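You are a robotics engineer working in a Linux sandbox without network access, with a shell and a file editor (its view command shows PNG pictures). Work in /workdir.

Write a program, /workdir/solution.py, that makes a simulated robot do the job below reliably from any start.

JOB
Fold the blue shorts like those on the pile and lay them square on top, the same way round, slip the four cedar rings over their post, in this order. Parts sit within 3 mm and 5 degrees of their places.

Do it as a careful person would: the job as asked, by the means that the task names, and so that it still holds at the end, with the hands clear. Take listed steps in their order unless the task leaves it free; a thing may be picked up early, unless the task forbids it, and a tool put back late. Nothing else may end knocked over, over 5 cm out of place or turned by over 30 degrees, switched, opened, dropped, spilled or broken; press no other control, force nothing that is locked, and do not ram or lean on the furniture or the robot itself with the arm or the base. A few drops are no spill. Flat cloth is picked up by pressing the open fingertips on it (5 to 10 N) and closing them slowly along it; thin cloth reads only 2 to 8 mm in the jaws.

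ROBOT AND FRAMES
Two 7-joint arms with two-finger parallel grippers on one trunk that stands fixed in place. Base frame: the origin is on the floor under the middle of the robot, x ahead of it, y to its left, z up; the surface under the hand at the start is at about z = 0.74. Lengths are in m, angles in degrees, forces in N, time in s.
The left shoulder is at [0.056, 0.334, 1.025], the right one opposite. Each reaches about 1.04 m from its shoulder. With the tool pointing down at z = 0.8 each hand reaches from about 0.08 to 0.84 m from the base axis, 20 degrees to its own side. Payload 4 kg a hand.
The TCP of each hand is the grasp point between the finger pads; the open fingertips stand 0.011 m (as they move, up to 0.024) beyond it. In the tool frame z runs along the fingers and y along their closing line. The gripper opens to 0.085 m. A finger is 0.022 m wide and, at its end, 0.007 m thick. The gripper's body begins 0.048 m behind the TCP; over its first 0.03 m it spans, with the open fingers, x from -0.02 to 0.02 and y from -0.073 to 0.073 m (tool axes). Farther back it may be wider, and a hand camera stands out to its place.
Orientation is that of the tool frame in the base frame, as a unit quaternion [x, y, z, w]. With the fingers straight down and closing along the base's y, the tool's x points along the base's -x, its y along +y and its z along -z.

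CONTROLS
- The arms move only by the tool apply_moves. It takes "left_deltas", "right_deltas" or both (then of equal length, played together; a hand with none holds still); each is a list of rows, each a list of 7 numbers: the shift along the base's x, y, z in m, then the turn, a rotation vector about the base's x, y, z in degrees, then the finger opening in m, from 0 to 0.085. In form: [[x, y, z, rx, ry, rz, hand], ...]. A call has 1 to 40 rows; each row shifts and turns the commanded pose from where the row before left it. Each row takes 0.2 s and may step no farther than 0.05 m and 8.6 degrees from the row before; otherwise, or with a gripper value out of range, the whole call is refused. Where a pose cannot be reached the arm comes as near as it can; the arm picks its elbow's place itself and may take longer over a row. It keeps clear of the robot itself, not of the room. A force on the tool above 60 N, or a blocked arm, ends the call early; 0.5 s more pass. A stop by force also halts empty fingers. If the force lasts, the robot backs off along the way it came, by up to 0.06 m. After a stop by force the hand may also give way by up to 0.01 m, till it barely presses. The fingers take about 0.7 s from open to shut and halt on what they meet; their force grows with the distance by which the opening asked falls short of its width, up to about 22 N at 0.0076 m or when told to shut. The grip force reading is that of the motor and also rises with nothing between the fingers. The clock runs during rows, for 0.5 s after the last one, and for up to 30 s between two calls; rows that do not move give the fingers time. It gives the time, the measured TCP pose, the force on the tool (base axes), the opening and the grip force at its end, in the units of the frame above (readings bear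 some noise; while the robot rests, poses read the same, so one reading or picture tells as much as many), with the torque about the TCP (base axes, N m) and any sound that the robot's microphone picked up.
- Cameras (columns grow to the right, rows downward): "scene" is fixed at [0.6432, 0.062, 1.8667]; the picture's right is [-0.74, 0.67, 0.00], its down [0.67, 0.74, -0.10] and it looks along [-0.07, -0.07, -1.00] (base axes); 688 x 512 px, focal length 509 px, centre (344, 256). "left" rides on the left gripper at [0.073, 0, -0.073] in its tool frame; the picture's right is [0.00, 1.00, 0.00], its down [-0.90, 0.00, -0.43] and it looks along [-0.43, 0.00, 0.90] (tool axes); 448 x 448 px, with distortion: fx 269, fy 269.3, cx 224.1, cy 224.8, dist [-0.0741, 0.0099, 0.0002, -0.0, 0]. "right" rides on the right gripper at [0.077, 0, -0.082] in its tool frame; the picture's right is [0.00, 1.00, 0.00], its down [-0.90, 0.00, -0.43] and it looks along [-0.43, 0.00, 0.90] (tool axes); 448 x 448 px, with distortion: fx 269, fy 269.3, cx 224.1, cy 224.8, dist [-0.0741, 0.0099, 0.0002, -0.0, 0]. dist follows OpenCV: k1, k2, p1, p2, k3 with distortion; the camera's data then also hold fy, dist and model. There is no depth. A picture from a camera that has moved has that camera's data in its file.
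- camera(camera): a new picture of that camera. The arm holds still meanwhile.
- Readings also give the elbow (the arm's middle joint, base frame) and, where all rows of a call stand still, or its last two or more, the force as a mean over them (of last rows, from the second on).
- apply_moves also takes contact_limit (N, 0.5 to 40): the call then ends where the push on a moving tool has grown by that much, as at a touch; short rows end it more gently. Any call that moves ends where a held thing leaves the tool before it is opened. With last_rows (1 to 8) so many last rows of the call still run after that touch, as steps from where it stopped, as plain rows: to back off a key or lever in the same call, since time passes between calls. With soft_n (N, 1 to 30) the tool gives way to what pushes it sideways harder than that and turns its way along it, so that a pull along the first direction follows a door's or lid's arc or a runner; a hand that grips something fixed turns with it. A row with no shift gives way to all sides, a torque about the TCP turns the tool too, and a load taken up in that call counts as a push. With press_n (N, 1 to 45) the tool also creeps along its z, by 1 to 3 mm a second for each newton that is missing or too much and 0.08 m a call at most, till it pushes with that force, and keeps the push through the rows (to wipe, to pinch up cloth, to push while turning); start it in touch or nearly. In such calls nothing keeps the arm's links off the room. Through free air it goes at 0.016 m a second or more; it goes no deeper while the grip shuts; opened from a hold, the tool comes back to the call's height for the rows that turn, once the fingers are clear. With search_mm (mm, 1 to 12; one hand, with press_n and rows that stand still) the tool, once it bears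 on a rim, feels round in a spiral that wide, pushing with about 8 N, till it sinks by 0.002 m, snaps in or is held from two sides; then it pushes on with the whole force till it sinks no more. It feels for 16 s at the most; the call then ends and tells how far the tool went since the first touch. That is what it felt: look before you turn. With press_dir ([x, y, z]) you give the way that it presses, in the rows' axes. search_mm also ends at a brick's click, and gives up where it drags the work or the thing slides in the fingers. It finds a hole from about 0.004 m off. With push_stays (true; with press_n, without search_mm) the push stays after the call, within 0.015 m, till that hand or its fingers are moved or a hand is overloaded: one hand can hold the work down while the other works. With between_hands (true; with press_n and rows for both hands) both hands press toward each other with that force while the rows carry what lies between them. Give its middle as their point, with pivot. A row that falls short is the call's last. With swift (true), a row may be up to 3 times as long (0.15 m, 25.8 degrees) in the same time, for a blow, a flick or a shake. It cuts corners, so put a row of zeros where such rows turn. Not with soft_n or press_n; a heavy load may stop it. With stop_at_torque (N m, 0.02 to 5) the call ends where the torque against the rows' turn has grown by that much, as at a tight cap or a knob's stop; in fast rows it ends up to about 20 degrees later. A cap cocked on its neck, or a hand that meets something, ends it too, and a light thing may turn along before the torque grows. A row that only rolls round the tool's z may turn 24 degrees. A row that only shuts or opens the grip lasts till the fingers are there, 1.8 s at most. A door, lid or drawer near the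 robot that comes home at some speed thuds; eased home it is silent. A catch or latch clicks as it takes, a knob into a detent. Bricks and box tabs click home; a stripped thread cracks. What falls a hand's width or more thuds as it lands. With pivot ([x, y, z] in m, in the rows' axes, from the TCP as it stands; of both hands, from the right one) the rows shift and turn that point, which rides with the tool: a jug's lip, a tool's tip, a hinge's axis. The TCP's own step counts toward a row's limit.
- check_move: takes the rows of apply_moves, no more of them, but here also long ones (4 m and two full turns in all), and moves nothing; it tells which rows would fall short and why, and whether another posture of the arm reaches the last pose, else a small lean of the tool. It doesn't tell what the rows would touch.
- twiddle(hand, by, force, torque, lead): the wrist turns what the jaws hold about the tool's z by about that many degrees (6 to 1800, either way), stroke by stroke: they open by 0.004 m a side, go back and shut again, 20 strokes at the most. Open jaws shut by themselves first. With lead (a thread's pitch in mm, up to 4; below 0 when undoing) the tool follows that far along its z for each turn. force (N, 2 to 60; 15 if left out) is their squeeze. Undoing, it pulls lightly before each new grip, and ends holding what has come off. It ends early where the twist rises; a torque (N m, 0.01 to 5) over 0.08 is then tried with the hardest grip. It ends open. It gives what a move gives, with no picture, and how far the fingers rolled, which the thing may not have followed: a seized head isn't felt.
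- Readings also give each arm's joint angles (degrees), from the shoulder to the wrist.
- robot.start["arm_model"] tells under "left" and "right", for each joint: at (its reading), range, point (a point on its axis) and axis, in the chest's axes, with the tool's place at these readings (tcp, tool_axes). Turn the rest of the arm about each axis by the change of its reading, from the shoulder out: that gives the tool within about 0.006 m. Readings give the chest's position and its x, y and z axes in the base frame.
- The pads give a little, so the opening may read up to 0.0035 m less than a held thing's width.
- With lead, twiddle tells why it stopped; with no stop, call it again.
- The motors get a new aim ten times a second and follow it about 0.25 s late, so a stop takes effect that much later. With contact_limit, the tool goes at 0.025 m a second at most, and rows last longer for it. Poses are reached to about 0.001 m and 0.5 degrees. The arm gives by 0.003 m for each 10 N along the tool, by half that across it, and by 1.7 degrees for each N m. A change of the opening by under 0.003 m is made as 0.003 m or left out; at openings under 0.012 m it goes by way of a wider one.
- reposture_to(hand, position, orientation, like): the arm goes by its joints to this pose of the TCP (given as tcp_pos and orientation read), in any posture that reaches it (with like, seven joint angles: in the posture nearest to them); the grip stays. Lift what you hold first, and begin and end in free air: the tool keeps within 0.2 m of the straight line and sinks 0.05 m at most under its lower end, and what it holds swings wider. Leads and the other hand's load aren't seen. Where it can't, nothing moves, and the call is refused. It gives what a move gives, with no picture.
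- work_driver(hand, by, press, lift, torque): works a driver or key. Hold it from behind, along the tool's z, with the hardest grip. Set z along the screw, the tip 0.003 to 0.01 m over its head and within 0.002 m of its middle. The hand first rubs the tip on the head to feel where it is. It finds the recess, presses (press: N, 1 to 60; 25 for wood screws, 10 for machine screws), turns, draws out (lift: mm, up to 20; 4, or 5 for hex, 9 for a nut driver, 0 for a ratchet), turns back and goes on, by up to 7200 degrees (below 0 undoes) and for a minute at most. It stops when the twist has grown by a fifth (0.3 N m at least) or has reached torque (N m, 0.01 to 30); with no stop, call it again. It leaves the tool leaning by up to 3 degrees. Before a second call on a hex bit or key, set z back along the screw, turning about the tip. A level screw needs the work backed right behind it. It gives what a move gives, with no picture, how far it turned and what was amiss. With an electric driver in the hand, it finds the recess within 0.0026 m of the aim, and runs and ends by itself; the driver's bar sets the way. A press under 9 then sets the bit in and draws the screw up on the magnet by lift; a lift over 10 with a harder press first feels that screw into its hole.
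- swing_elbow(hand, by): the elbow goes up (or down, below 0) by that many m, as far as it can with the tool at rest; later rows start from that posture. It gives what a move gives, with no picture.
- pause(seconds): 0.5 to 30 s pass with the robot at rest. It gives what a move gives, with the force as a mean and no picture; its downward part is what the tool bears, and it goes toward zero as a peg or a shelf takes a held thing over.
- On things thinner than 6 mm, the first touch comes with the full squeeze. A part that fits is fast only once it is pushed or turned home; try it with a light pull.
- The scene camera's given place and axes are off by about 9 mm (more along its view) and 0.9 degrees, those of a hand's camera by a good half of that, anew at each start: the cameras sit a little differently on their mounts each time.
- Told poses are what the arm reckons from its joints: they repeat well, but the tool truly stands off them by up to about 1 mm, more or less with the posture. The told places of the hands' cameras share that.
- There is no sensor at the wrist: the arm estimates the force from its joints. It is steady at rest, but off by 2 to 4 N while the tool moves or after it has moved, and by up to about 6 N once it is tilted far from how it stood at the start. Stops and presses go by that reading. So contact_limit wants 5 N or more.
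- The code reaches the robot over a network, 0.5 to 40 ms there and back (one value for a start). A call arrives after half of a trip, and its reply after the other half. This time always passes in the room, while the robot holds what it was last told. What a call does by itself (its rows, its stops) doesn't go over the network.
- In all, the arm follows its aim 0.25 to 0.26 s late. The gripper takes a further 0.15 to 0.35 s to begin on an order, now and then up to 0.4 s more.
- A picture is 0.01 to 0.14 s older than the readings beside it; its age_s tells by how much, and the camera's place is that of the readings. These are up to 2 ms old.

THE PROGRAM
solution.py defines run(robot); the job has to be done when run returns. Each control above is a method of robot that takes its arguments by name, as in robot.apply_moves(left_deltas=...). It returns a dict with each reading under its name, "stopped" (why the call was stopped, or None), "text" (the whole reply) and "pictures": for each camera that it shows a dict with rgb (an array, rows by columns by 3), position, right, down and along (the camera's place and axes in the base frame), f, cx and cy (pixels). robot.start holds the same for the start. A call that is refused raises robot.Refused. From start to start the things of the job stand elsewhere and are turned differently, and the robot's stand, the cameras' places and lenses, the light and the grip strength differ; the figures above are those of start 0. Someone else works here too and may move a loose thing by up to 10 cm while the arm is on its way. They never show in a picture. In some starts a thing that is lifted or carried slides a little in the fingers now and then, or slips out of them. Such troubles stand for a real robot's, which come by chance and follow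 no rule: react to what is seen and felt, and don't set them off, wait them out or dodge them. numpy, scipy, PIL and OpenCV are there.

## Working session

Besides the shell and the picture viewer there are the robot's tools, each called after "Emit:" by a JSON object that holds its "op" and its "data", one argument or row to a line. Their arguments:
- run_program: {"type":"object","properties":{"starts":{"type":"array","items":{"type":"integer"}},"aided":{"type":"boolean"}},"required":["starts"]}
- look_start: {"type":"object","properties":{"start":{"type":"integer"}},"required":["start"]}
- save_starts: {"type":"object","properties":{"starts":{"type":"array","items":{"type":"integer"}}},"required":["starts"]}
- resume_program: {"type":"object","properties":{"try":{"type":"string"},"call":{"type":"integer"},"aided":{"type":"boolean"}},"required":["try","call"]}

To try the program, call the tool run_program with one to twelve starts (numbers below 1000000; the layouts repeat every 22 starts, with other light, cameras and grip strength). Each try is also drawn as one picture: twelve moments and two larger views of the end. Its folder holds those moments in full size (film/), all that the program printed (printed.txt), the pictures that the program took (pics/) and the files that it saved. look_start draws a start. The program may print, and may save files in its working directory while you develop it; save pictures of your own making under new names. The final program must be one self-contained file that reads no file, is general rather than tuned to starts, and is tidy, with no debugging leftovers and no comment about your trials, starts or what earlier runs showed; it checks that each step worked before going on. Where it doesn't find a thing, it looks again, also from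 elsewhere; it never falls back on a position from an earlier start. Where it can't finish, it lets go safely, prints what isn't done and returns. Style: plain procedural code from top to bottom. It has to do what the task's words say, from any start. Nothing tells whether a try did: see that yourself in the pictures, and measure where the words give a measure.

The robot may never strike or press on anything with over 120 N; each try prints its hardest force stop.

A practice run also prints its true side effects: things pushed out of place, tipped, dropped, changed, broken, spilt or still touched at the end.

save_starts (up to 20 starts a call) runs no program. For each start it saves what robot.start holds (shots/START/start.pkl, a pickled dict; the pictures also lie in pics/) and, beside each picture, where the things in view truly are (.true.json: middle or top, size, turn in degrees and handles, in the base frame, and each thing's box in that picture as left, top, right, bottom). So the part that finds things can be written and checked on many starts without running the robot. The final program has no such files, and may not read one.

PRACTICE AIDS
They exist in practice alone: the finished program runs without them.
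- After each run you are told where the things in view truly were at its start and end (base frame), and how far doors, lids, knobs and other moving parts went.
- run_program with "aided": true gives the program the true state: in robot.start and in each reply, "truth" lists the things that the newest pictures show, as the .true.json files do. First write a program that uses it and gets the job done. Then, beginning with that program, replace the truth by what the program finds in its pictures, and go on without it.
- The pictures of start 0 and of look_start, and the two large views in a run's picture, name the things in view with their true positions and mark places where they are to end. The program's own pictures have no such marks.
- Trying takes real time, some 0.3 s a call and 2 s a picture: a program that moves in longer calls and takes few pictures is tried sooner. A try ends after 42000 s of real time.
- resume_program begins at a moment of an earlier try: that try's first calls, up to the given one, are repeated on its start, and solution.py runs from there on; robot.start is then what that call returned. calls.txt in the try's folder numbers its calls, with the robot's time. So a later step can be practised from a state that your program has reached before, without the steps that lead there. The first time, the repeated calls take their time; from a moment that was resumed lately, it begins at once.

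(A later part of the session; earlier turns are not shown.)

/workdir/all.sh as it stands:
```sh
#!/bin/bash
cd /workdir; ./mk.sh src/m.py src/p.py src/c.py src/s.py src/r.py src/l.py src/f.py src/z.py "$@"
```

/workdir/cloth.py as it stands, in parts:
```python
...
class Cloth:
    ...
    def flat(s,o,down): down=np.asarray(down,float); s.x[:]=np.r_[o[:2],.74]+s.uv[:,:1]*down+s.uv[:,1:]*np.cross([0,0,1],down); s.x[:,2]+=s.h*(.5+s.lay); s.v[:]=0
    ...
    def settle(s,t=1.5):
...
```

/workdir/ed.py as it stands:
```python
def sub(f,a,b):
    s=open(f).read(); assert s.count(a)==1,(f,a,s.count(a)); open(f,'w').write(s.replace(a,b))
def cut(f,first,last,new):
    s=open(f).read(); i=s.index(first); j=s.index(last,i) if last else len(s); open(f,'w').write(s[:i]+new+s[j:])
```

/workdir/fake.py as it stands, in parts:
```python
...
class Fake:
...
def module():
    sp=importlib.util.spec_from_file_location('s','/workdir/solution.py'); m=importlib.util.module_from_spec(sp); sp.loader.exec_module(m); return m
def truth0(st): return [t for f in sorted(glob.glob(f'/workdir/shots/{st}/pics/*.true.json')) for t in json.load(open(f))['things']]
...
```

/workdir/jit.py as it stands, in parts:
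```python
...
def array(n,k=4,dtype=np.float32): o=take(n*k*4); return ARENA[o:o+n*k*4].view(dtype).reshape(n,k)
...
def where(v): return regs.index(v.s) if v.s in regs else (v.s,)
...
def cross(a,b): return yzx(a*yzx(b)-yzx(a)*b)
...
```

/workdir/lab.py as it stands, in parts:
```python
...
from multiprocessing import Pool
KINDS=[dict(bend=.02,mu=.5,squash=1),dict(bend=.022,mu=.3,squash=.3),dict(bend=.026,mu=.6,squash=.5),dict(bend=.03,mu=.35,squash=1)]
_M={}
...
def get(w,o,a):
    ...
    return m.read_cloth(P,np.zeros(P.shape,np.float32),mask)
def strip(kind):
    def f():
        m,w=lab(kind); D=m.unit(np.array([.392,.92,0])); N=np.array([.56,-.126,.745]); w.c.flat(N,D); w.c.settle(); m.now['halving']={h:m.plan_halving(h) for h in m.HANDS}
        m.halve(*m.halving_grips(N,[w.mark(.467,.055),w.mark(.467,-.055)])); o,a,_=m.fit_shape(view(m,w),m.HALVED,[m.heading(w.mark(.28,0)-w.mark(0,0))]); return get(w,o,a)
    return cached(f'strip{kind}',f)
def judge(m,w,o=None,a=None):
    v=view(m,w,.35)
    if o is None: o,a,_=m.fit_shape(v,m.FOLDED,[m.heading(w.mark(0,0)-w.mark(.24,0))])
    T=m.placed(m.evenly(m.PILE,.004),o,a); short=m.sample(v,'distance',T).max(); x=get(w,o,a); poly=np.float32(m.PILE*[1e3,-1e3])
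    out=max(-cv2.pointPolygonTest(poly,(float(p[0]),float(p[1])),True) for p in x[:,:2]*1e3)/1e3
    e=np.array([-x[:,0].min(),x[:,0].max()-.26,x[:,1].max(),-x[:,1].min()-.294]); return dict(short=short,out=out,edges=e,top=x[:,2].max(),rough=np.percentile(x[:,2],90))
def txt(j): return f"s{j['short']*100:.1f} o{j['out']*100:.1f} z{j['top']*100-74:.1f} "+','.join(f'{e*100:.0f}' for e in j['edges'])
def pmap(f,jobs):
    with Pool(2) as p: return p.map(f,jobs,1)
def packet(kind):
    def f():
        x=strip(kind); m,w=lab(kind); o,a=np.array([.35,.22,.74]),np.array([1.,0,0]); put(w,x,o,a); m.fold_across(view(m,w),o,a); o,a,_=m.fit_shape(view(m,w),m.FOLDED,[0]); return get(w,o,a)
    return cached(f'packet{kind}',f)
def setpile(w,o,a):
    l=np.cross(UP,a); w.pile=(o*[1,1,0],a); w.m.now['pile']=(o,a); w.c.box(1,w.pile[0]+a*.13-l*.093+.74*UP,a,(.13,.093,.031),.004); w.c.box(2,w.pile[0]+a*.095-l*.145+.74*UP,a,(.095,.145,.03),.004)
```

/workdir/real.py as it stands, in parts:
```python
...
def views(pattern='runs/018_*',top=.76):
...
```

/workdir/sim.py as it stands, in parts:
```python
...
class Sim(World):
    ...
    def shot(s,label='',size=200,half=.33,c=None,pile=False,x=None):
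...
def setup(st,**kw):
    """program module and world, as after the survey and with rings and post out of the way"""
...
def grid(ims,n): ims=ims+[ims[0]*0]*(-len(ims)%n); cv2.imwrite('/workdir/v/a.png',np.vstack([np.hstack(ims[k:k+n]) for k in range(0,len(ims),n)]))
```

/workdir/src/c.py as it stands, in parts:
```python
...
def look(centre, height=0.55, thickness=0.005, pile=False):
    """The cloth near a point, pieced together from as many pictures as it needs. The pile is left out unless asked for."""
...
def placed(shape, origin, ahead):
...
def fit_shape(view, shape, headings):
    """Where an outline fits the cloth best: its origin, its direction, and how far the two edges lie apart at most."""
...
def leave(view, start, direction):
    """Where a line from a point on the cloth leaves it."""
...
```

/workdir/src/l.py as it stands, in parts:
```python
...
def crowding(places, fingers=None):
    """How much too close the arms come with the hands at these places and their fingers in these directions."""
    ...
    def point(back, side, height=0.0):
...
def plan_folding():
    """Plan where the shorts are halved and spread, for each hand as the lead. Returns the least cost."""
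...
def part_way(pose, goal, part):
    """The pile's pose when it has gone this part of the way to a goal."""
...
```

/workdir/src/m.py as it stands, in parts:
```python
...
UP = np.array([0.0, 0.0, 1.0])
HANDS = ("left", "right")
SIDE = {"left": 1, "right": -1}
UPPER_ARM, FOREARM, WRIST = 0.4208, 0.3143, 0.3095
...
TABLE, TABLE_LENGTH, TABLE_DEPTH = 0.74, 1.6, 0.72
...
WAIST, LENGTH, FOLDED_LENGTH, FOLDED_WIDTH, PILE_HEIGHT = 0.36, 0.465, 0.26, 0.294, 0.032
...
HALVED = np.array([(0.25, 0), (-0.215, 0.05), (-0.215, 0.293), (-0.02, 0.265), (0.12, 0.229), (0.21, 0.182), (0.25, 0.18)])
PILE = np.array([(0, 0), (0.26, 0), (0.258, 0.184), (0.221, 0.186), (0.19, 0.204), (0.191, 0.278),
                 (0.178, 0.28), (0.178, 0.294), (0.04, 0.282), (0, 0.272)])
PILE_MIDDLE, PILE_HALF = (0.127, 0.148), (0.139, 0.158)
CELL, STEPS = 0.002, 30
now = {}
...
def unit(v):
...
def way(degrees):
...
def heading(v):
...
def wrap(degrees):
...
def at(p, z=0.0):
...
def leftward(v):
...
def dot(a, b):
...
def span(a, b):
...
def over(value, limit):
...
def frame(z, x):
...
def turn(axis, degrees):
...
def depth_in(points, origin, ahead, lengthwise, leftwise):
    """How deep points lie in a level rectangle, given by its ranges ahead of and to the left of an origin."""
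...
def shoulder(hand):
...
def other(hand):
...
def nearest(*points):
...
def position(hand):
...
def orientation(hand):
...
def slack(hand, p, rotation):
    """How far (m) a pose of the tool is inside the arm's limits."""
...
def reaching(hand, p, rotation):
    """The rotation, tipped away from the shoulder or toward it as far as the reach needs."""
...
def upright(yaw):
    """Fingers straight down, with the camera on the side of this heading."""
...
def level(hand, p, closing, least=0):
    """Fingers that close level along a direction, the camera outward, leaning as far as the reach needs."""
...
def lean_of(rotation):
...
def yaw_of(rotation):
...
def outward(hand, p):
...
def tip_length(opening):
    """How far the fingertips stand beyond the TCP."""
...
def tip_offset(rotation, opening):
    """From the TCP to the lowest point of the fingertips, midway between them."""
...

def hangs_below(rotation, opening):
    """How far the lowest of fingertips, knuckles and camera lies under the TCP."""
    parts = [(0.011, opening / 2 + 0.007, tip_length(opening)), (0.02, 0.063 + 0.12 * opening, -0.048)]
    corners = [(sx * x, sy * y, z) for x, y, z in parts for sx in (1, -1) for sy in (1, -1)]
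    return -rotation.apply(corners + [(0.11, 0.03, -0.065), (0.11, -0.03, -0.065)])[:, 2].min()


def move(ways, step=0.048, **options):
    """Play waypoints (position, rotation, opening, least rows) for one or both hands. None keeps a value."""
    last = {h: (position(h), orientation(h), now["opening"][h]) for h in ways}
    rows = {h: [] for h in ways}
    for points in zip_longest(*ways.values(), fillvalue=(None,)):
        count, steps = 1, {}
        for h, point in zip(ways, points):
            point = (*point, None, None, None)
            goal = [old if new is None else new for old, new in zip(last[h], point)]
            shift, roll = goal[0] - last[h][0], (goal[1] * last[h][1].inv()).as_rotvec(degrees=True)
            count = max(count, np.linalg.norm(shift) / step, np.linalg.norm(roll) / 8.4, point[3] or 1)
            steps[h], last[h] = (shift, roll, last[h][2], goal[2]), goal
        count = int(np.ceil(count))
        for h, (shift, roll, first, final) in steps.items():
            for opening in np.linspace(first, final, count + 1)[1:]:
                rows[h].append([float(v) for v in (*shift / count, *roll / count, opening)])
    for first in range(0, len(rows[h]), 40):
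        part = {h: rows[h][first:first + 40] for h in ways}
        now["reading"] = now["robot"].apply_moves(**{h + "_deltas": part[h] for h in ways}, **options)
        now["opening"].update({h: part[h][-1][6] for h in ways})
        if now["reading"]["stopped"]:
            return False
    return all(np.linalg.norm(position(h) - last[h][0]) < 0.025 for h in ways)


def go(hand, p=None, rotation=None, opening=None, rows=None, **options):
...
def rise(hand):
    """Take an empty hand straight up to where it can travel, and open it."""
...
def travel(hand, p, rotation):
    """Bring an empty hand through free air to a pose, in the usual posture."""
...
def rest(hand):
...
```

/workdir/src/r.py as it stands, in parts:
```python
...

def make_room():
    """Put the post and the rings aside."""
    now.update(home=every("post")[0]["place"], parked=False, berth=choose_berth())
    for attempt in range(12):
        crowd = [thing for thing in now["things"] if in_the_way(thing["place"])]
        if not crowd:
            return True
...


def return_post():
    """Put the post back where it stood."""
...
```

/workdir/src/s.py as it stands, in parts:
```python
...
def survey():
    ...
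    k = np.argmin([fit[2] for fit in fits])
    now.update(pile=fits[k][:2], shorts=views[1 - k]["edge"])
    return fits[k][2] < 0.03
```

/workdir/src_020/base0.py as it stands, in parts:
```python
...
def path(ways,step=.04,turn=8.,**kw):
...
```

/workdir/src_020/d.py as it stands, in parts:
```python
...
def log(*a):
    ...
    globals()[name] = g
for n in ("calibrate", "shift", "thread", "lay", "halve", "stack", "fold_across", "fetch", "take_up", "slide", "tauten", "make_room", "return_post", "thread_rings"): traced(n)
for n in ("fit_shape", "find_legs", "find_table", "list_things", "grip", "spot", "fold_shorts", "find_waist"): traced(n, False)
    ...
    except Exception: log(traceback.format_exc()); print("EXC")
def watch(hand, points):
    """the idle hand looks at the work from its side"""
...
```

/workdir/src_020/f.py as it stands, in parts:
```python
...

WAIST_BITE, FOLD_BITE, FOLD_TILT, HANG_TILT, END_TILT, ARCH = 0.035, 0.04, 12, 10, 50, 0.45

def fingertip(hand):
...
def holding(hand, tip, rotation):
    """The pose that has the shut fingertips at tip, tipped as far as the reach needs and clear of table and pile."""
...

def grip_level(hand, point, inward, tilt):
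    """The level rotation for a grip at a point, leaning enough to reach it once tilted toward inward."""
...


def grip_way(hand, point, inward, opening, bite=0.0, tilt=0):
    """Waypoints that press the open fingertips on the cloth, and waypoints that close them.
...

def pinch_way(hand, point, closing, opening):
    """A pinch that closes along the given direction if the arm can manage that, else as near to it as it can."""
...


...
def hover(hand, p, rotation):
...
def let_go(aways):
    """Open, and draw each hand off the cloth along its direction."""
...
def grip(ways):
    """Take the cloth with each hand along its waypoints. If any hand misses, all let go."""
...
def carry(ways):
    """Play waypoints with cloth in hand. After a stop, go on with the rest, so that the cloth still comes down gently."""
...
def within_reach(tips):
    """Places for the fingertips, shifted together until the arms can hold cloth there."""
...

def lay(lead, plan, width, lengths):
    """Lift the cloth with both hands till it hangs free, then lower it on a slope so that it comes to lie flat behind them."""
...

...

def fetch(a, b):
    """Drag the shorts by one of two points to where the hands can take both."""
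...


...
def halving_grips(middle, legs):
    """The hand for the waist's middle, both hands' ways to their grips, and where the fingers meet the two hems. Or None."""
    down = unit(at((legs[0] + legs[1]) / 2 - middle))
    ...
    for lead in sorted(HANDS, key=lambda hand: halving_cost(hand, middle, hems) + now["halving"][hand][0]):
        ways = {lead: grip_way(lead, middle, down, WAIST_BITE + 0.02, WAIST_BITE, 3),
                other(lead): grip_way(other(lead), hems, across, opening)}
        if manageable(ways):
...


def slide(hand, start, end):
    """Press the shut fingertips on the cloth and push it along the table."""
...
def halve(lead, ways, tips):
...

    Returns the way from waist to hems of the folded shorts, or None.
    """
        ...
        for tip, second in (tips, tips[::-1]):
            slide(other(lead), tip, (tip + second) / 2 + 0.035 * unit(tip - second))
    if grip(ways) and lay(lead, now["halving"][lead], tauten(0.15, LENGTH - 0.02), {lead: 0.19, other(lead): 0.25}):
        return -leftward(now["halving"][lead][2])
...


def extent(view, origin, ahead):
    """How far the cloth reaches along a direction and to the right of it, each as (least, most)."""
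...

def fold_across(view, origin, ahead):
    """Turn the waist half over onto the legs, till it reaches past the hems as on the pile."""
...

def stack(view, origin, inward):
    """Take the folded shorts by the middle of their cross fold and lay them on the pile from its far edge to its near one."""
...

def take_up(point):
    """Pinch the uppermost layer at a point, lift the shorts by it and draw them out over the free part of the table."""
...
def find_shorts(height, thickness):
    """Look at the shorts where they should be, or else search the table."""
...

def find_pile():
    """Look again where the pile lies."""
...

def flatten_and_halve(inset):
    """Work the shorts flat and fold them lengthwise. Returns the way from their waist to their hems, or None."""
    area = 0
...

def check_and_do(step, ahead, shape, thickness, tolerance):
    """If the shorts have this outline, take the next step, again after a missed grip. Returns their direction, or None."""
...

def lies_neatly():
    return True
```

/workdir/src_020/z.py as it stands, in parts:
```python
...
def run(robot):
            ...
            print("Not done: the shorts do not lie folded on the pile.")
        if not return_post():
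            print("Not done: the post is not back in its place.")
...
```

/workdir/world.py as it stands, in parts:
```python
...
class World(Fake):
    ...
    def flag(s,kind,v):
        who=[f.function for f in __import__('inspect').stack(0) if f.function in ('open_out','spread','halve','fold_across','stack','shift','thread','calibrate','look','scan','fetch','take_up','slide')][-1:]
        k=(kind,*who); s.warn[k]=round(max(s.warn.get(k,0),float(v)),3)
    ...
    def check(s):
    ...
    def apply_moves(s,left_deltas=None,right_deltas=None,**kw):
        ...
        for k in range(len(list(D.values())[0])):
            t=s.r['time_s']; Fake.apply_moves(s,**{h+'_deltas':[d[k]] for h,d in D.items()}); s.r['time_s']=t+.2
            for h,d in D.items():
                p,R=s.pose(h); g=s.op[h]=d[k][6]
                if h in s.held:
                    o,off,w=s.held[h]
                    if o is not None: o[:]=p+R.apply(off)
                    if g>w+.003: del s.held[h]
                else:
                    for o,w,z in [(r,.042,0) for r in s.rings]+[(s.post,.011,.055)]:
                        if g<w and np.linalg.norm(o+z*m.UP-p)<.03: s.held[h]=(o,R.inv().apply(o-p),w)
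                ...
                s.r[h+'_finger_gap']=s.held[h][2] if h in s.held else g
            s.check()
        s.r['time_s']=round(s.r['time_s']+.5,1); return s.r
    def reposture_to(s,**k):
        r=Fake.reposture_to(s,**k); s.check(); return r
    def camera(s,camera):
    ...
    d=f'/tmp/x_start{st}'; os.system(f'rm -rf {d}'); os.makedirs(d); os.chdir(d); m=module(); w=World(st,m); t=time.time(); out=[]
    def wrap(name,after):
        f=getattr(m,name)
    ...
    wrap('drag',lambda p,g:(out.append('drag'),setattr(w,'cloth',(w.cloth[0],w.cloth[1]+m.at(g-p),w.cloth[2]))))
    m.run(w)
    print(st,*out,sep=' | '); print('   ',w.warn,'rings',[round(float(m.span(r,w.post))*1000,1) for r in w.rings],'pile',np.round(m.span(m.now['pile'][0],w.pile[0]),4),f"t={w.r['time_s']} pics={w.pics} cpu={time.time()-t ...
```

```bash
cd /workdir && cp -r src src_021 && cat > /tmp/e1.py <<'EOF'
import sys; sys.path.insert(0,'/workdir')
from ed import *
M,F,R,Z,L='src/m.py','src/f.py','src/r.py','src/z.py','src/l.py'
cut(M,'def hangs_below(','def move(','''def hand_corners(opening):
    """Corners of the fingertips, the knuckles and the camera, in the tool's frame."""
    parts = [(0.011, opening / 2 + 0.007, tip_length(opening)), (0.02, 0.063 + 0.12 * opening, -0.048)]
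    corners = [(sx * x, sy * y, z) for x, y, z in parts for sx in (1, -1) for sy in (1, -1)]
    return np.array(corners + [(0.11, 0.03, -0.065), (0.11, -0.03, -0.065)])


def hangs_below(rotation, opening):
    """How far the lowest part of the hand lies under the TCP."""
    return -rotation.apply(hand_corners(opening))[:, 2].min()


''')
sub(M,'PILE_MIDDLE, PILE_HALF = (0.127, 0.148), (0.139, 0.158)\n','''PILE_MIDDLE, PILE_GYRATION = (0.127, 0.148), 0.14
# Stretches of the pile's sides that a finger can push on, each running clockwise.
PILE_SIDES = np.array([((-0.015, 0.26), (-0.015, 0.03)), ((0.025, -0.014), (0.23, -0.014)),
                       ((0.263, 0.03), (0.263, 0.16)), ((0.16, 0.304), (0.025, 0.304))])
''')
sub(F,'WAIST_BITE, FOLD_BITE, FOLD_TILT, HANG_TILT, END_TILT, ARCH = 0.035, 0.04, 12, 10, 50, 0.45','WAIST_BITE, CROSS_BITES, CROSS_FOLD, END_PITCH, LAYER = 0.05, {"left": 0.04, "right": 0.055}, 0.255, 45, 0.0022')
cut(F,'def grip_level(','def pinch_way(','''def grip_way(hand, point, inward, opening, bite=0.0, layers=0, facing=None):
    """Waypoints that press the open fingertips on the cloth, and waypoints that close them.

    Without a bite both fingers close on the point. With one, the point is on the cloth's edge: the inner finger rests on
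    the layers that far inside while the outer one sweeps along the table and gathers them.
    """
    def tipping(width):
        return turn(leftward(inward), -min(np.degrees(layers * LAYER / (width + 0.008)), 13))

    def pose(width, rotation):
        tipped = tipping(width) * rotation
        sweep = inward * (bite - width - 0.004) + tipping(width).apply(inward) * (width / 2 + 0.004) - 0.002 * UP
        return at(point, TABLE + 0.001) + (sweep if bite else 0) - tip_offset(tipped, width), tipped

    wrists = [point + inward * (bite and bite - width / 2) - WRIST * tipping(width).apply(-UP) for width in (opening, 0.014)]
    rotation = level(hand, at(max(wrists, key=lambda p: span(p, shoulder(hand))), TABLE + 0.07), inward)
    if facing is not None and rotation.apply([1, 0, 0]) @ facing < 0 and lean_of(rotation) < 28:
        rotation = rotation * turn(UP, 180)
    p, tipped = pose(opening, rotation)
    down = [(p + height * UP, tipped, opening, rows) for height, rows in ((0.05, 1), (0.008, 2), (0, 1))]
    widths = np.linspace(opening, 0.014, 5)[1:] if bite else [0.045] * int(opening > 0.055)
    return down, [(*pose(width, rotation), width) for width in widths] + [(*pose(0.014 if bite else 0.035, rotation), 0.0)]


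''')
cut(F,'def lay(','def fetch(','''def lay(lead, plan, width, lengths, ground=TABLE, pitch=0):
    """Lift the cloth with both hands till it hangs free, then lower it on a slope so that it comes to lie flat behind them."""
    _, place, forward = plan
    middle, line = (fingertip("left") + fingertip("right")) / 2, fingertip("left") - fingertip("right")
    first, last = (wrap(heading(v) - 90) + 90 for v in (line, SIDE[lead] * leftward(forward)))

    def tips(centre, angle, hang):
        heights = {hand: ground + 0.01 + hang * (lengths[hand] + 0.02) for hand in HANDS}
        half = np.sqrt(width ** 2 - (heights["left"] - heights["right"]) ** 2) / 2
        return within_reach({hand: at(centre + SIDE[hand] * half * way(angle), heights[hand]) for hand in HANDS})

    run = (place - sum(tips(place - (max(lengths.values()) + 0.08) * forward, last, 1).values()) / 2) @ forward
    stages = [(middle + part * (place - run * forward - middle), first + part * (last - first), hang, 0, rows)
              for part, hang, rows in ((0.1, 0.85, 1), (0.3, 1, 1), (0.55, 1, 1), (0.85, 1, 1), (1, 1, 3))]
    stages += [(place - part * run * forward, last, hang, 1 - part, 3) for part, hang in ((0.8, 0.83), (0.55, 0.56), (0.28, 0.28), (0, 0))]

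    def waypoints(hand, lean):
        yaw = outward(hand, position(hand)) + wrap(yaw_of(orientation(hand)) - outward(hand, position(hand)))
        for centre, angle, hang, laid, rows in stages:
            tip = tips(centre, angle, hang)[hand]
            out = outward(hand, tip)
            rotation = turn(way(angle - 90), -13 * SIDE[hand] * (width < 0.25)) * upright(out + np.clip(yaw + angle - first - out, -140, 140))
            yield *holding(hand, tip, turn(leftward(forward), pitch * laid) * turn(way(out - 90), lean) * rotation), None, rows

    def tightness(ways):
        places = {hand: np.array([point[0] for point in ways[hand]]) for hand in HANDS}
        return over(crowding(places, {hand: np.array([point[1].apply(UP) for point in ways[hand]]) for hand in HANDS}), 0.01).sum()

    held = carry(min(({hand: list(waypoints(hand, lean)) for hand, lean in zip(HANDS, leans)}
                      for leans in ((0, 0), (35, 0), (0, 35), (60, 0), (0, 60))), key=tightness))
    now["released"] = [fingertip(hand) for hand in HANDS]
    let_go({hand: unit(0.6 * forward + SIDE[hand] * way(last)) for hand in HANDS})
    now["shorts"] = np.array([place - 0.5 * max(lengths.values()) * forward])
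    return held


''')
sub(F,'"""The hand for the waist\'s middle, both hands\' ways to their grips, and where the fingers meet the two hems. Or None."""','"""The hand for the hems, both hands\' ways to their grips, and where the fingers meet the two hems. Or None."""')
sub(F,'''        ways = {lead: grip_way(lead, middle, down, WAIST_BITE + 0.02, WAIST_BITE, 3),
                other(lead): grip_way(other(lead), hems, across, opening)}''','''        ways = {lead: grip_way(lead, hems, across, opening),
                other(lead): grip_way(other(lead), middle, down, WAIST_BITE + 0.02, WAIST_BITE, 2)}''')
sub(F,'Returns the way from waist to hems of the folded shorts, or None.','Returns the way from hems to waist of the folded shorts, or None.')
sub(F,'slide(other(lead), tip,','slide(lead, tip,')
sub(F,'{lead: 0.19, other(lead): 0.25}','{lead: 0.25, other(lead): 0.19}')
cut(F,'def fold_across(','def take_up(','''def stack(view, origin, ahead):
    """Take the halved shorts at both ends of their cross fold, let waist and legs hang, and lay them on the pile."""
    inside = leave(view, placed((0.1, 0.09), origin, ahead), ahead) - CROSS_FOLD * ahead
    ways = {hand: grip_way(hand, leave(view, inside, SIDE[hand] * leftward(ahead)), -SIDE[hand] * leftward(ahead),
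                           CROSS_BITES[hand] + 0.02, CROSS_BITES[hand], 4, ahead) for hand in HANDS}
    if not grip(ways):
        return False
    middle = (fingertip("left") + fingertip("right")) / 2
    place = placed((FOLDED_LENGTH + 0.007 - CROSS_FOLD, FOLDED_WIDTH / 2 - extent(view, middle, ahead)[1].mean()), *now["pile"])
    lay("right", (0, place, -now["pile"][1]), span(fingertip("left"), fingertip("right")), dict.fromkeys(HANDS, CROSS_FOLD),
        TABLE + PILE_HEIGHT + 0.006, END_PITCH)
    return True


''')
cut(F,'def find_pile(','def flatten_and_halve(','')
sub(F,'Returns the way from their waist to their hems, or None.','Returns the way from their hems to their waist, or None.')
cut(F,'def check_and_do(','def lies_neatly(','''def fold_and_stack(ahead):
    """If the shorts lie neatly halved, put them on the pile, again after a missed grip."""
    for attempt in range(3):
        view = find_shorts(0.44, 0.008)
        if view is None:
            break
        origin, ahead, misfit = fit_shape(view, HALVED, [heading(ahead)])
        if misfit > 0.055:
            break
        find_pile()
        if stack(view, origin, ahead):
            return True
    return False


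def fold_shorts():
    """Work the shorts from a heap to the pile. Each step is judged by the next look, and a bad one is undone."""
    now.update(steps=0, tries=0, released=[UP], dice=np.random.default_rng(0))
    plan_folding()
    while now["steps"] < STEPS:
        ahead = flatten_and_halve(0.05 if now["steps"] else 0.024)
        if ahead is not None and fold_and_stack(ahead) and lies_neatly():
            return True
    return False


''')
open('src/b.py','w').write('''

# ---------------------------------------------------------------- moving the pile

def look_at_pile():
    return look(placed(PILE_MIDDLE, *now["pile"]), 0.42, now["height"], pile=True)


def find_pile():
    """Look again where the pile lies."""
    view = look_at_pile()
    if view:
        origin, ahead, misfit = fit_shape(view, now["outline"], heading(now["pile"][1]) + np.array([-20, 0, 20]))
        if misfit < 0.03:
            now["pile"] = origin, ahead


def pile_offset(goal):
    """The shift of the pile's middle and the turn that lead to a goal."""
    return placed(PILE_MIDDLE, *goal) - placed(PILE_MIDDLE, *now["pile"]), wrap(heading(goal[1]) - heading(now["pile"][1]))


def drag_pile(goal):
    """Press the open fingertips on the bare pile and draw it to a pose."""
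    for attempt in range(6):
        shift, roll = pile_offset(goal)
        if span(shift, 0) < 0.02 and abs(roll) < 6:
            return True
        part = min(1, 30 / max(abs(roll), 1))
        start = at(placed(PILE_MIDDLE, *now["pile"]), TABLE + PILE_HEIGHT)
        hand = nearest(start, start + part * shift)
        closing = outward(hand, start + 0.3 * part * shift) + 90 - 0.3 * part * roll
        poses = []
        for k in np.linspace(0, part, 4):
            rotation = level(hand, start + k * shift + 0.03 * UP, way(closing + 1.2 * k * roll))
            poses.append((start + k * shift - tip_offset(rotation, 0.08), rotation, 0.08, 3))
        p, rotation = poses[0][:2]
        rest(other(hand))
        travel(hand, p + 0.1 * UP, reaching(hand, p + 0.1 * UP, rotation))
        go(hand, p + 0.015 * UP, rotation, 0.08)
        go(hand, p - 0.006 * UP, contact_limit=6)
        move({hand: [(at(p, position(hand)[2] + p[2] - poses[0][0][2]), *others) for p, *others in poses]},
             step=0.015, press_n=26, press_dir=[0, 0, -1])
        rise(hand)
        now["pile"] = part_way(now["pile"], goal, part)
        find_pile()
    return False


def prodding(hand, start, end, normal):
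    """A rotation in which the shut fingertips push the pile's side while the rest of the hand stays clear of it. Or None."""
    out = outward(hand, end)
    for lean in range(0, 65, 8):
        for skew in (0, -25, 25):
            for camera in (way(out), normal, -normal):
                rotation = frame(turn(way(out + skew - 90), lean).apply(-UP), camera)
                offset = tip_offset(rotation, 0)
                body = rotation.apply(hand_corners(0)[4:]) - offset
                if ((body[:, 2] > np.where(body @ normal > -0.005, 0.06, 0.004)).all() and abs(wrap(yaw_of(rotation) - out)) < 140
                        and all(slack(hand, p - offset, rotation) > 0 for p in (start, end))):
                    return rotation
    return None


def plan_pushes(goal):
    """Straight pushes on the pile's sides, the best first: the error left, start, end, the side's normal, the pile's new pose."""
    side, part, slant = (values.ravel() for values in np.meshgrid(range(4), np.linspace(0, 1, 11), (-20, -10, 0, 10, 20)))
    first, last = (placed(PILE_SIDES[side, k], *now["pile"]) for k in (0, 1))
    start, normal = first + part[:, None] * (last - first), -leftward(unit(last - first))
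    along, arm = way(heading(normal) + slant), start - placed(PILE_MIDDLE, *now["pile"])
    shift, roll = pile_offset(goal)
    turned, slips, ends = 0 * part, 0 * part, []
    for length in np.arange(0.004, 0.17, 0.004):
        lever = span(arm, 0)[:, None] * way(heading(arm) + turned)
        spin = np.cross(lever, along)[:, 2] / (PILE_GYRATION ** 2 + dot(arm, arm))
        slips += 0.0002 * over(abs(wrap(heading(along - spin[:, None] * leftward(lever)) - heading(normal) - turned)), 25)
        turned = turned + np.degrees(0.004 * spin)
        moved = length * along + arm - span(arm, 0)[:, None] * way(heading(arm) + turned)
        ends.append((np.hypot(span(moved, shift), 0.004 * (turned - roll)) + slips + 0.1 * length, length + 0 * part, turned, *moved.T))
    ends = np.array(ends)
    errors, lengths, turned, *moved = ends[ends[:, 0].argmin(0), :, range(len(part))].T
    for k in np.argsort(errors):
        ahead = way(heading(now["pile"][1]) + turned[k])
        origin = start[k] - arm[k] + np.transpose(moved)[k] - placed(PILE_MIDDLE, 0, ahead)
        yield errors[k], start[k] - 0.035 * along[k], start[k] + (lengths[k] - 0.008) * along[k], normal[k], (origin, ahead)


def push(goal):
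    """Give the pile the best push toward a pose that a hand can make."""
    shift, roll = pile_offset(goal)
    for error, start, end, normal, pose in plan_pushes(goal):
        for hand in sorted(HANDS, key=lambda hand: span(end, shoulder(hand))):
            rotation = prodding(hand, start, end, normal) if error < np.hypot(span(shift, 0), 0.004 * roll) - 0.002 else None
            if rotation is not None:
                start, end = (at(p, TABLE + 0.005) - tip_offset(rotation, 0) for p in (start, end))
                rest(other(hand))
                hover(hand, start, rotation)
                go(hand, start + 0.06 * UP, rotation, 0.0)
                if move({hand: [(start, None, None, 2), (end, None, None, int(span(start, end) / 0.02) + 1)]}):
                    now["pile"] = pose
                back = position(hand) + 0.02 * unit(start - end)
                move({hand: [(back,), (back + 0.06 * UP, reaching(hand, back + 0.06 * UP, rotation))]})
                return True
    return False


def return_pile(goal):
    """Push the pile, with whatever lies on it now, back to where it lay."""
    for attempt in range(10):
        shift, roll = pile_offset(goal)
        if span(shift, 0) < 0.01 and abs(roll) < 3 or not push(goal):
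            break
        find_pile()
    shift, roll = pile_offset(goal)
    return span(shift, 0) < 0.04 and abs(roll) < 20
''')
sub('src/s.py','now.update(pile=fits[k][:2], shorts=views[1 - k]["edge"])','now.update(pile=fits[k][:2], outline=PILE, height=PILE_HEIGHT - 0.004, shorts=views[1 - k]["edge"])')
sub(Z,'''        make_room()
''','''        place = now["pile"]
        make_room()
        drag_pile(now["berth"])
''')
sub(Z,'''        if not return_post():''','''        if not return_pile(place):
            print("Not done: the pile is not back in its place.")
        if not return_post():''')
sub('all.sh','src/l.py','src/l.py src/b.py')
sub(F,'''def lies_neatly():
    return True''','''def lies_neatly():
    now["height"] = PILE_HEIGHT + 0.012
    view = look_at_pile()
    offsets, ahead = view["edge"] - now["pile"][0], now["pile"][1]
    now["outline"] = np.c_[offsets @ ahead, offsets @ -leftward(ahead)]
    return True''')
EOF
python3 /tmp/e1.py && grep -n "PILE_HALF" src/*.py; ./all.sh && python3 -c "import solution"
```

```text
(no output)
```

```bash
cd /workdir && cat > /tmp/e2.py <<'EOF'
import sys; sys.path.insert(0,'/workdir')
from ed import *
D='src/d.py'
sub(D,'"stack", "fold_across", "fetch"','"stack", "drag_pile", "return_pile", "push", "fetch"')
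cut(D,'def watch(',None,'''_find_pile = find_pile
def find_pile():
    guess = now["pile"]; _find_pile(); o, a = now["pile"]
    log("PILE", placed(PILE_MIDDLE, o, a), heading(a), "guess", placed(PILE_MIDDLE, *guess), heading(guess[1]))
_choose = choose_berth
def choose_berth():
    b = _choose(); log("BERTH", placed(PILE_MIDDLE, *b), heading(b[1]), "from", placed(PILE_MIDDLE, *now["pile"]), heading(now["pile"][1])); return b
''')
open('src/e11.py','w').write('''def fold_shorts():
    return lies_neatly()
''')
sub('world.py',"'halve','fold_across','stack','shift'","'halve','drag_pile','push','stack','shift'")
cut('world.py',"    def wrap(name,after)",None,'''    m.run(w)
    print(st,w.warn,'rings',[round(float(m.span(r,w.post))*1000,1) for r in w.rings],'pile',np.round(m.span(m.now['pile'][0],w.pile[0]),4),f"t={w.r['time_s']} pics={w.pics} cpu={time.time()-t:.0f}",flush=True)
''')
sub('world.py',"""            s.check()
        s.r['time_s']=round""","""            s.check()
        if kw.get('press_n'):
            (h,)=D; d=np.sum(D[h],0); c=m.placed(m.PILE_MIDDLE,*s.pile)+.85*m.at(d[:3]); a=m.way(m.heading(s.pile[1])+.8*d[5]); s.pile=(c-m.placed(m.PILE_MIDDLE,0,a),a)
        s.r['time_s']=round""")
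sub('world.py',"""            t=s.r['time_s']; Fake.apply_moves(s,**{h+'_deltas':[d[k]] for h,d in D.items()}); s.r['time_s']=t+.2
""","""            t=s.r['time_s']; Fake.apply_moves(s,**{h+'_deltas':[d[k]] for h,d in D.items()}); s.r['time_s']=t+.2
            for h,d in D.items():
                p,R=s.pose(h); tip=m.at(p+m.tip_offset(R,0))
                if d[k][6]==0 and (p+m.tip_offset(R,0))[2]<.75 and abs(d[k][2])<.002:
                    for u in np.linspace(-1,0,20):
                        q=tip+u*m.at(np.array(d[k][:3]))
                        if m.depth_in(q,*s.pile,(-.023,.271),(-.312,.022))>0 and (m.placed(m.PILE_MIDDLE,*s.pile)-q)@m.at(np.array(d[k][:3]))>0:
                            v=m.at(np.array(d[k][:3]))/20; r=q-m.placed(m.PILE_MIDDLE,*s.pile); om=np.degrees(np.cross(r,v)[2]/(.12**2+r@r)); T=m.turn(m.UP,om); s.pile=(q+v+T.apply(s.pile[0]-q),T.apply(s.pile[1]))
""")
EOF
python3 /tmp/e2.py && ./all.sh src/d.py src/e11.py && export OMP_NUM_THREADS=1 && (python3 world.py 3 & python3 world.py 2; wait) && for s in 3 2; do grep -E "PILE|BERTH|EXC|Error|< drag|< return_pile|WARN" /tmp/x_start$s/log.txt | cut -c1-200; done
```

```text
3 {} rings [2.5, 0.4, 2.1, 2.1] pile 0.0003 t=328.0 pics=52 cpu=34
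2 {} rings [1.3, 2.1, 0.7, 1.8] pile 0.0021 t=281.0 pics=48 cpu=34
BERTH [0.381, -0.634, 0.74] 5.081 from [0.325, -0.861, 0.74] -47.419
PILE [0.352, -0.751, 0.74] -18.682 guess [0.357, -0.731, 0.74] -17.419
PILE [0.377, -0.652, 0.74] 4.201 guess [0.381, -0.634, 0.74] 5.081
< drag_pile True
PILE [0.347, -0.765, 0.74] -22.557 guess [0.355, -0.77, 0.74] -20.391
PILE [0.295, -0.849, 0.74] -47.831 guess [0.301, -0.856, 0.74] -45.58
PILE [0.324, -0.862, 0.74] -47.165 guess [0.324, -0.862, 0.74] -47.243
< return_pile True
BERTH [0.838, 0.19, 0.74] -30.256 from [0.871, 0.444, 0.74] 22.244
PILE [0.855, 0.317, 0.74] -6.558 guess [0.852, 0.298, 0.74] -7.756
PILE [0.84, 0.206, 0.74] -29.229 guess [0.838, 0.19, 0.74] -30.256
< drag_pile True
PILE [0.894, 0.324, 0.74] -3.996 guess [0.904, 0.322, 0.74] -6.467
PILE [0.893, 0.452, 0.74] 20.544 guess [0.903, 0.454, 0.74] 18.109
< return_pile True
```

```bash
cd /workdir && cp solution.py /tmp/sol_e11.py && cat > /tmp/e3.py <<'EOF'
import sys; sys.path.insert(0,'/workdir')
from ed import *
sub('fake.py',"'/workdir/solution.py'","os.environ.get('SOL','/workdir/solution.py')")
cut('lab.py','def strip(kind):','def judge(','')
cut('lab.py','def packet(kind):','def setpile(','')
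sub('lab.py',"KINDS=[dict(bend=.02,mu=.5,squash=1),dict(bend=.022,mu=.3,squash=.3),","KINDS=[dict(bend=.012,mu=.5,squash=1),dict(bend=.016,mu=.35,squash=.5),")
sub('sim.py',"'halve','fold_across','stack'","'halve','stack'")
EOF
python3 /tmp/e3.py
cat > x6.py <<'EOF'
# spread, halve, stack in the local model
from lab import *
from fake import truth0
import traceback
def job(A):
    st,kind,steps=A; m,w=setup(st,**KINDS[kind]); m.STEPS=steps
    heap=m.at(np.array([t for t in truth0(st) if t['name']=='blue shorts'][0]['centre']),.74); m.now['shorts']=heap+m.way(np.arange(0,360,1.))*.15
    setpile(w,*m.choose_berth()); m.now.update(outline=m.PILE,height=.028); m.plan_folding()
    c,p,f=min(m.now['spreading'].values(),key=lambda c:c[0]); w.c.flat(p+.02*f,-f); w.c.settle(); m.now['shorts']=np.array([m.at(w.c.x.mean(0),.74)])
    ims=[w.shot(f'{st} k{kind}',size=200)]; out=[]; t=time.time(); m.find_pile=lambda:0
    def wrap(n):
        f=getattr(m,n)
        def g(*a):
            t0=w.simt; k=len(out); r=f(*a)
            if len(out)==k: out.append(f'{n[:6]}({w.simt-t0:.0f})'); ims.append(w.shot(n[:5]+(' '+txt(judge(m,w,*m.now['pile'])) if n=='stack' else ''),size=200,pile=n=='stack',half=.22 if n=='stack' else .3))
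            return r
        setattr(m,n,g)
    for q in ('open_out','spread','halve','stack','take_up','fetch'): wrap(q)
    try: r=m.fold_shorts()
    except Exception: r=traceback.format_exc()
    print(A,r,*out,w.warn,f'cpu {time.time()-t:.0f}',txt(judge(m,w,*m.now['pile'])) if r is True else '',flush=True); ims=ims[:1]+ims[1:][-2:]; return np.hstack(ims+[ims[0]*0]*(3-len(ims)))
if __name__=='__main__':
    grid(pmap(job,[(int(s),k%3,1) for k,s in enumerate(sys.argv[1:])]),2)
EOF
./all.sh && cp solution.py /tmp/sol_a.py && cp /tmp/sol_e11.py solution.py && (export OMP_NUM_THREADS=1 SOL=/tmp/sol_a.py; nohup python3 x6.py 0 8 3 2 17 14 > /tmp/x6.log 2>&1 &)
```

```text
(no output)
```

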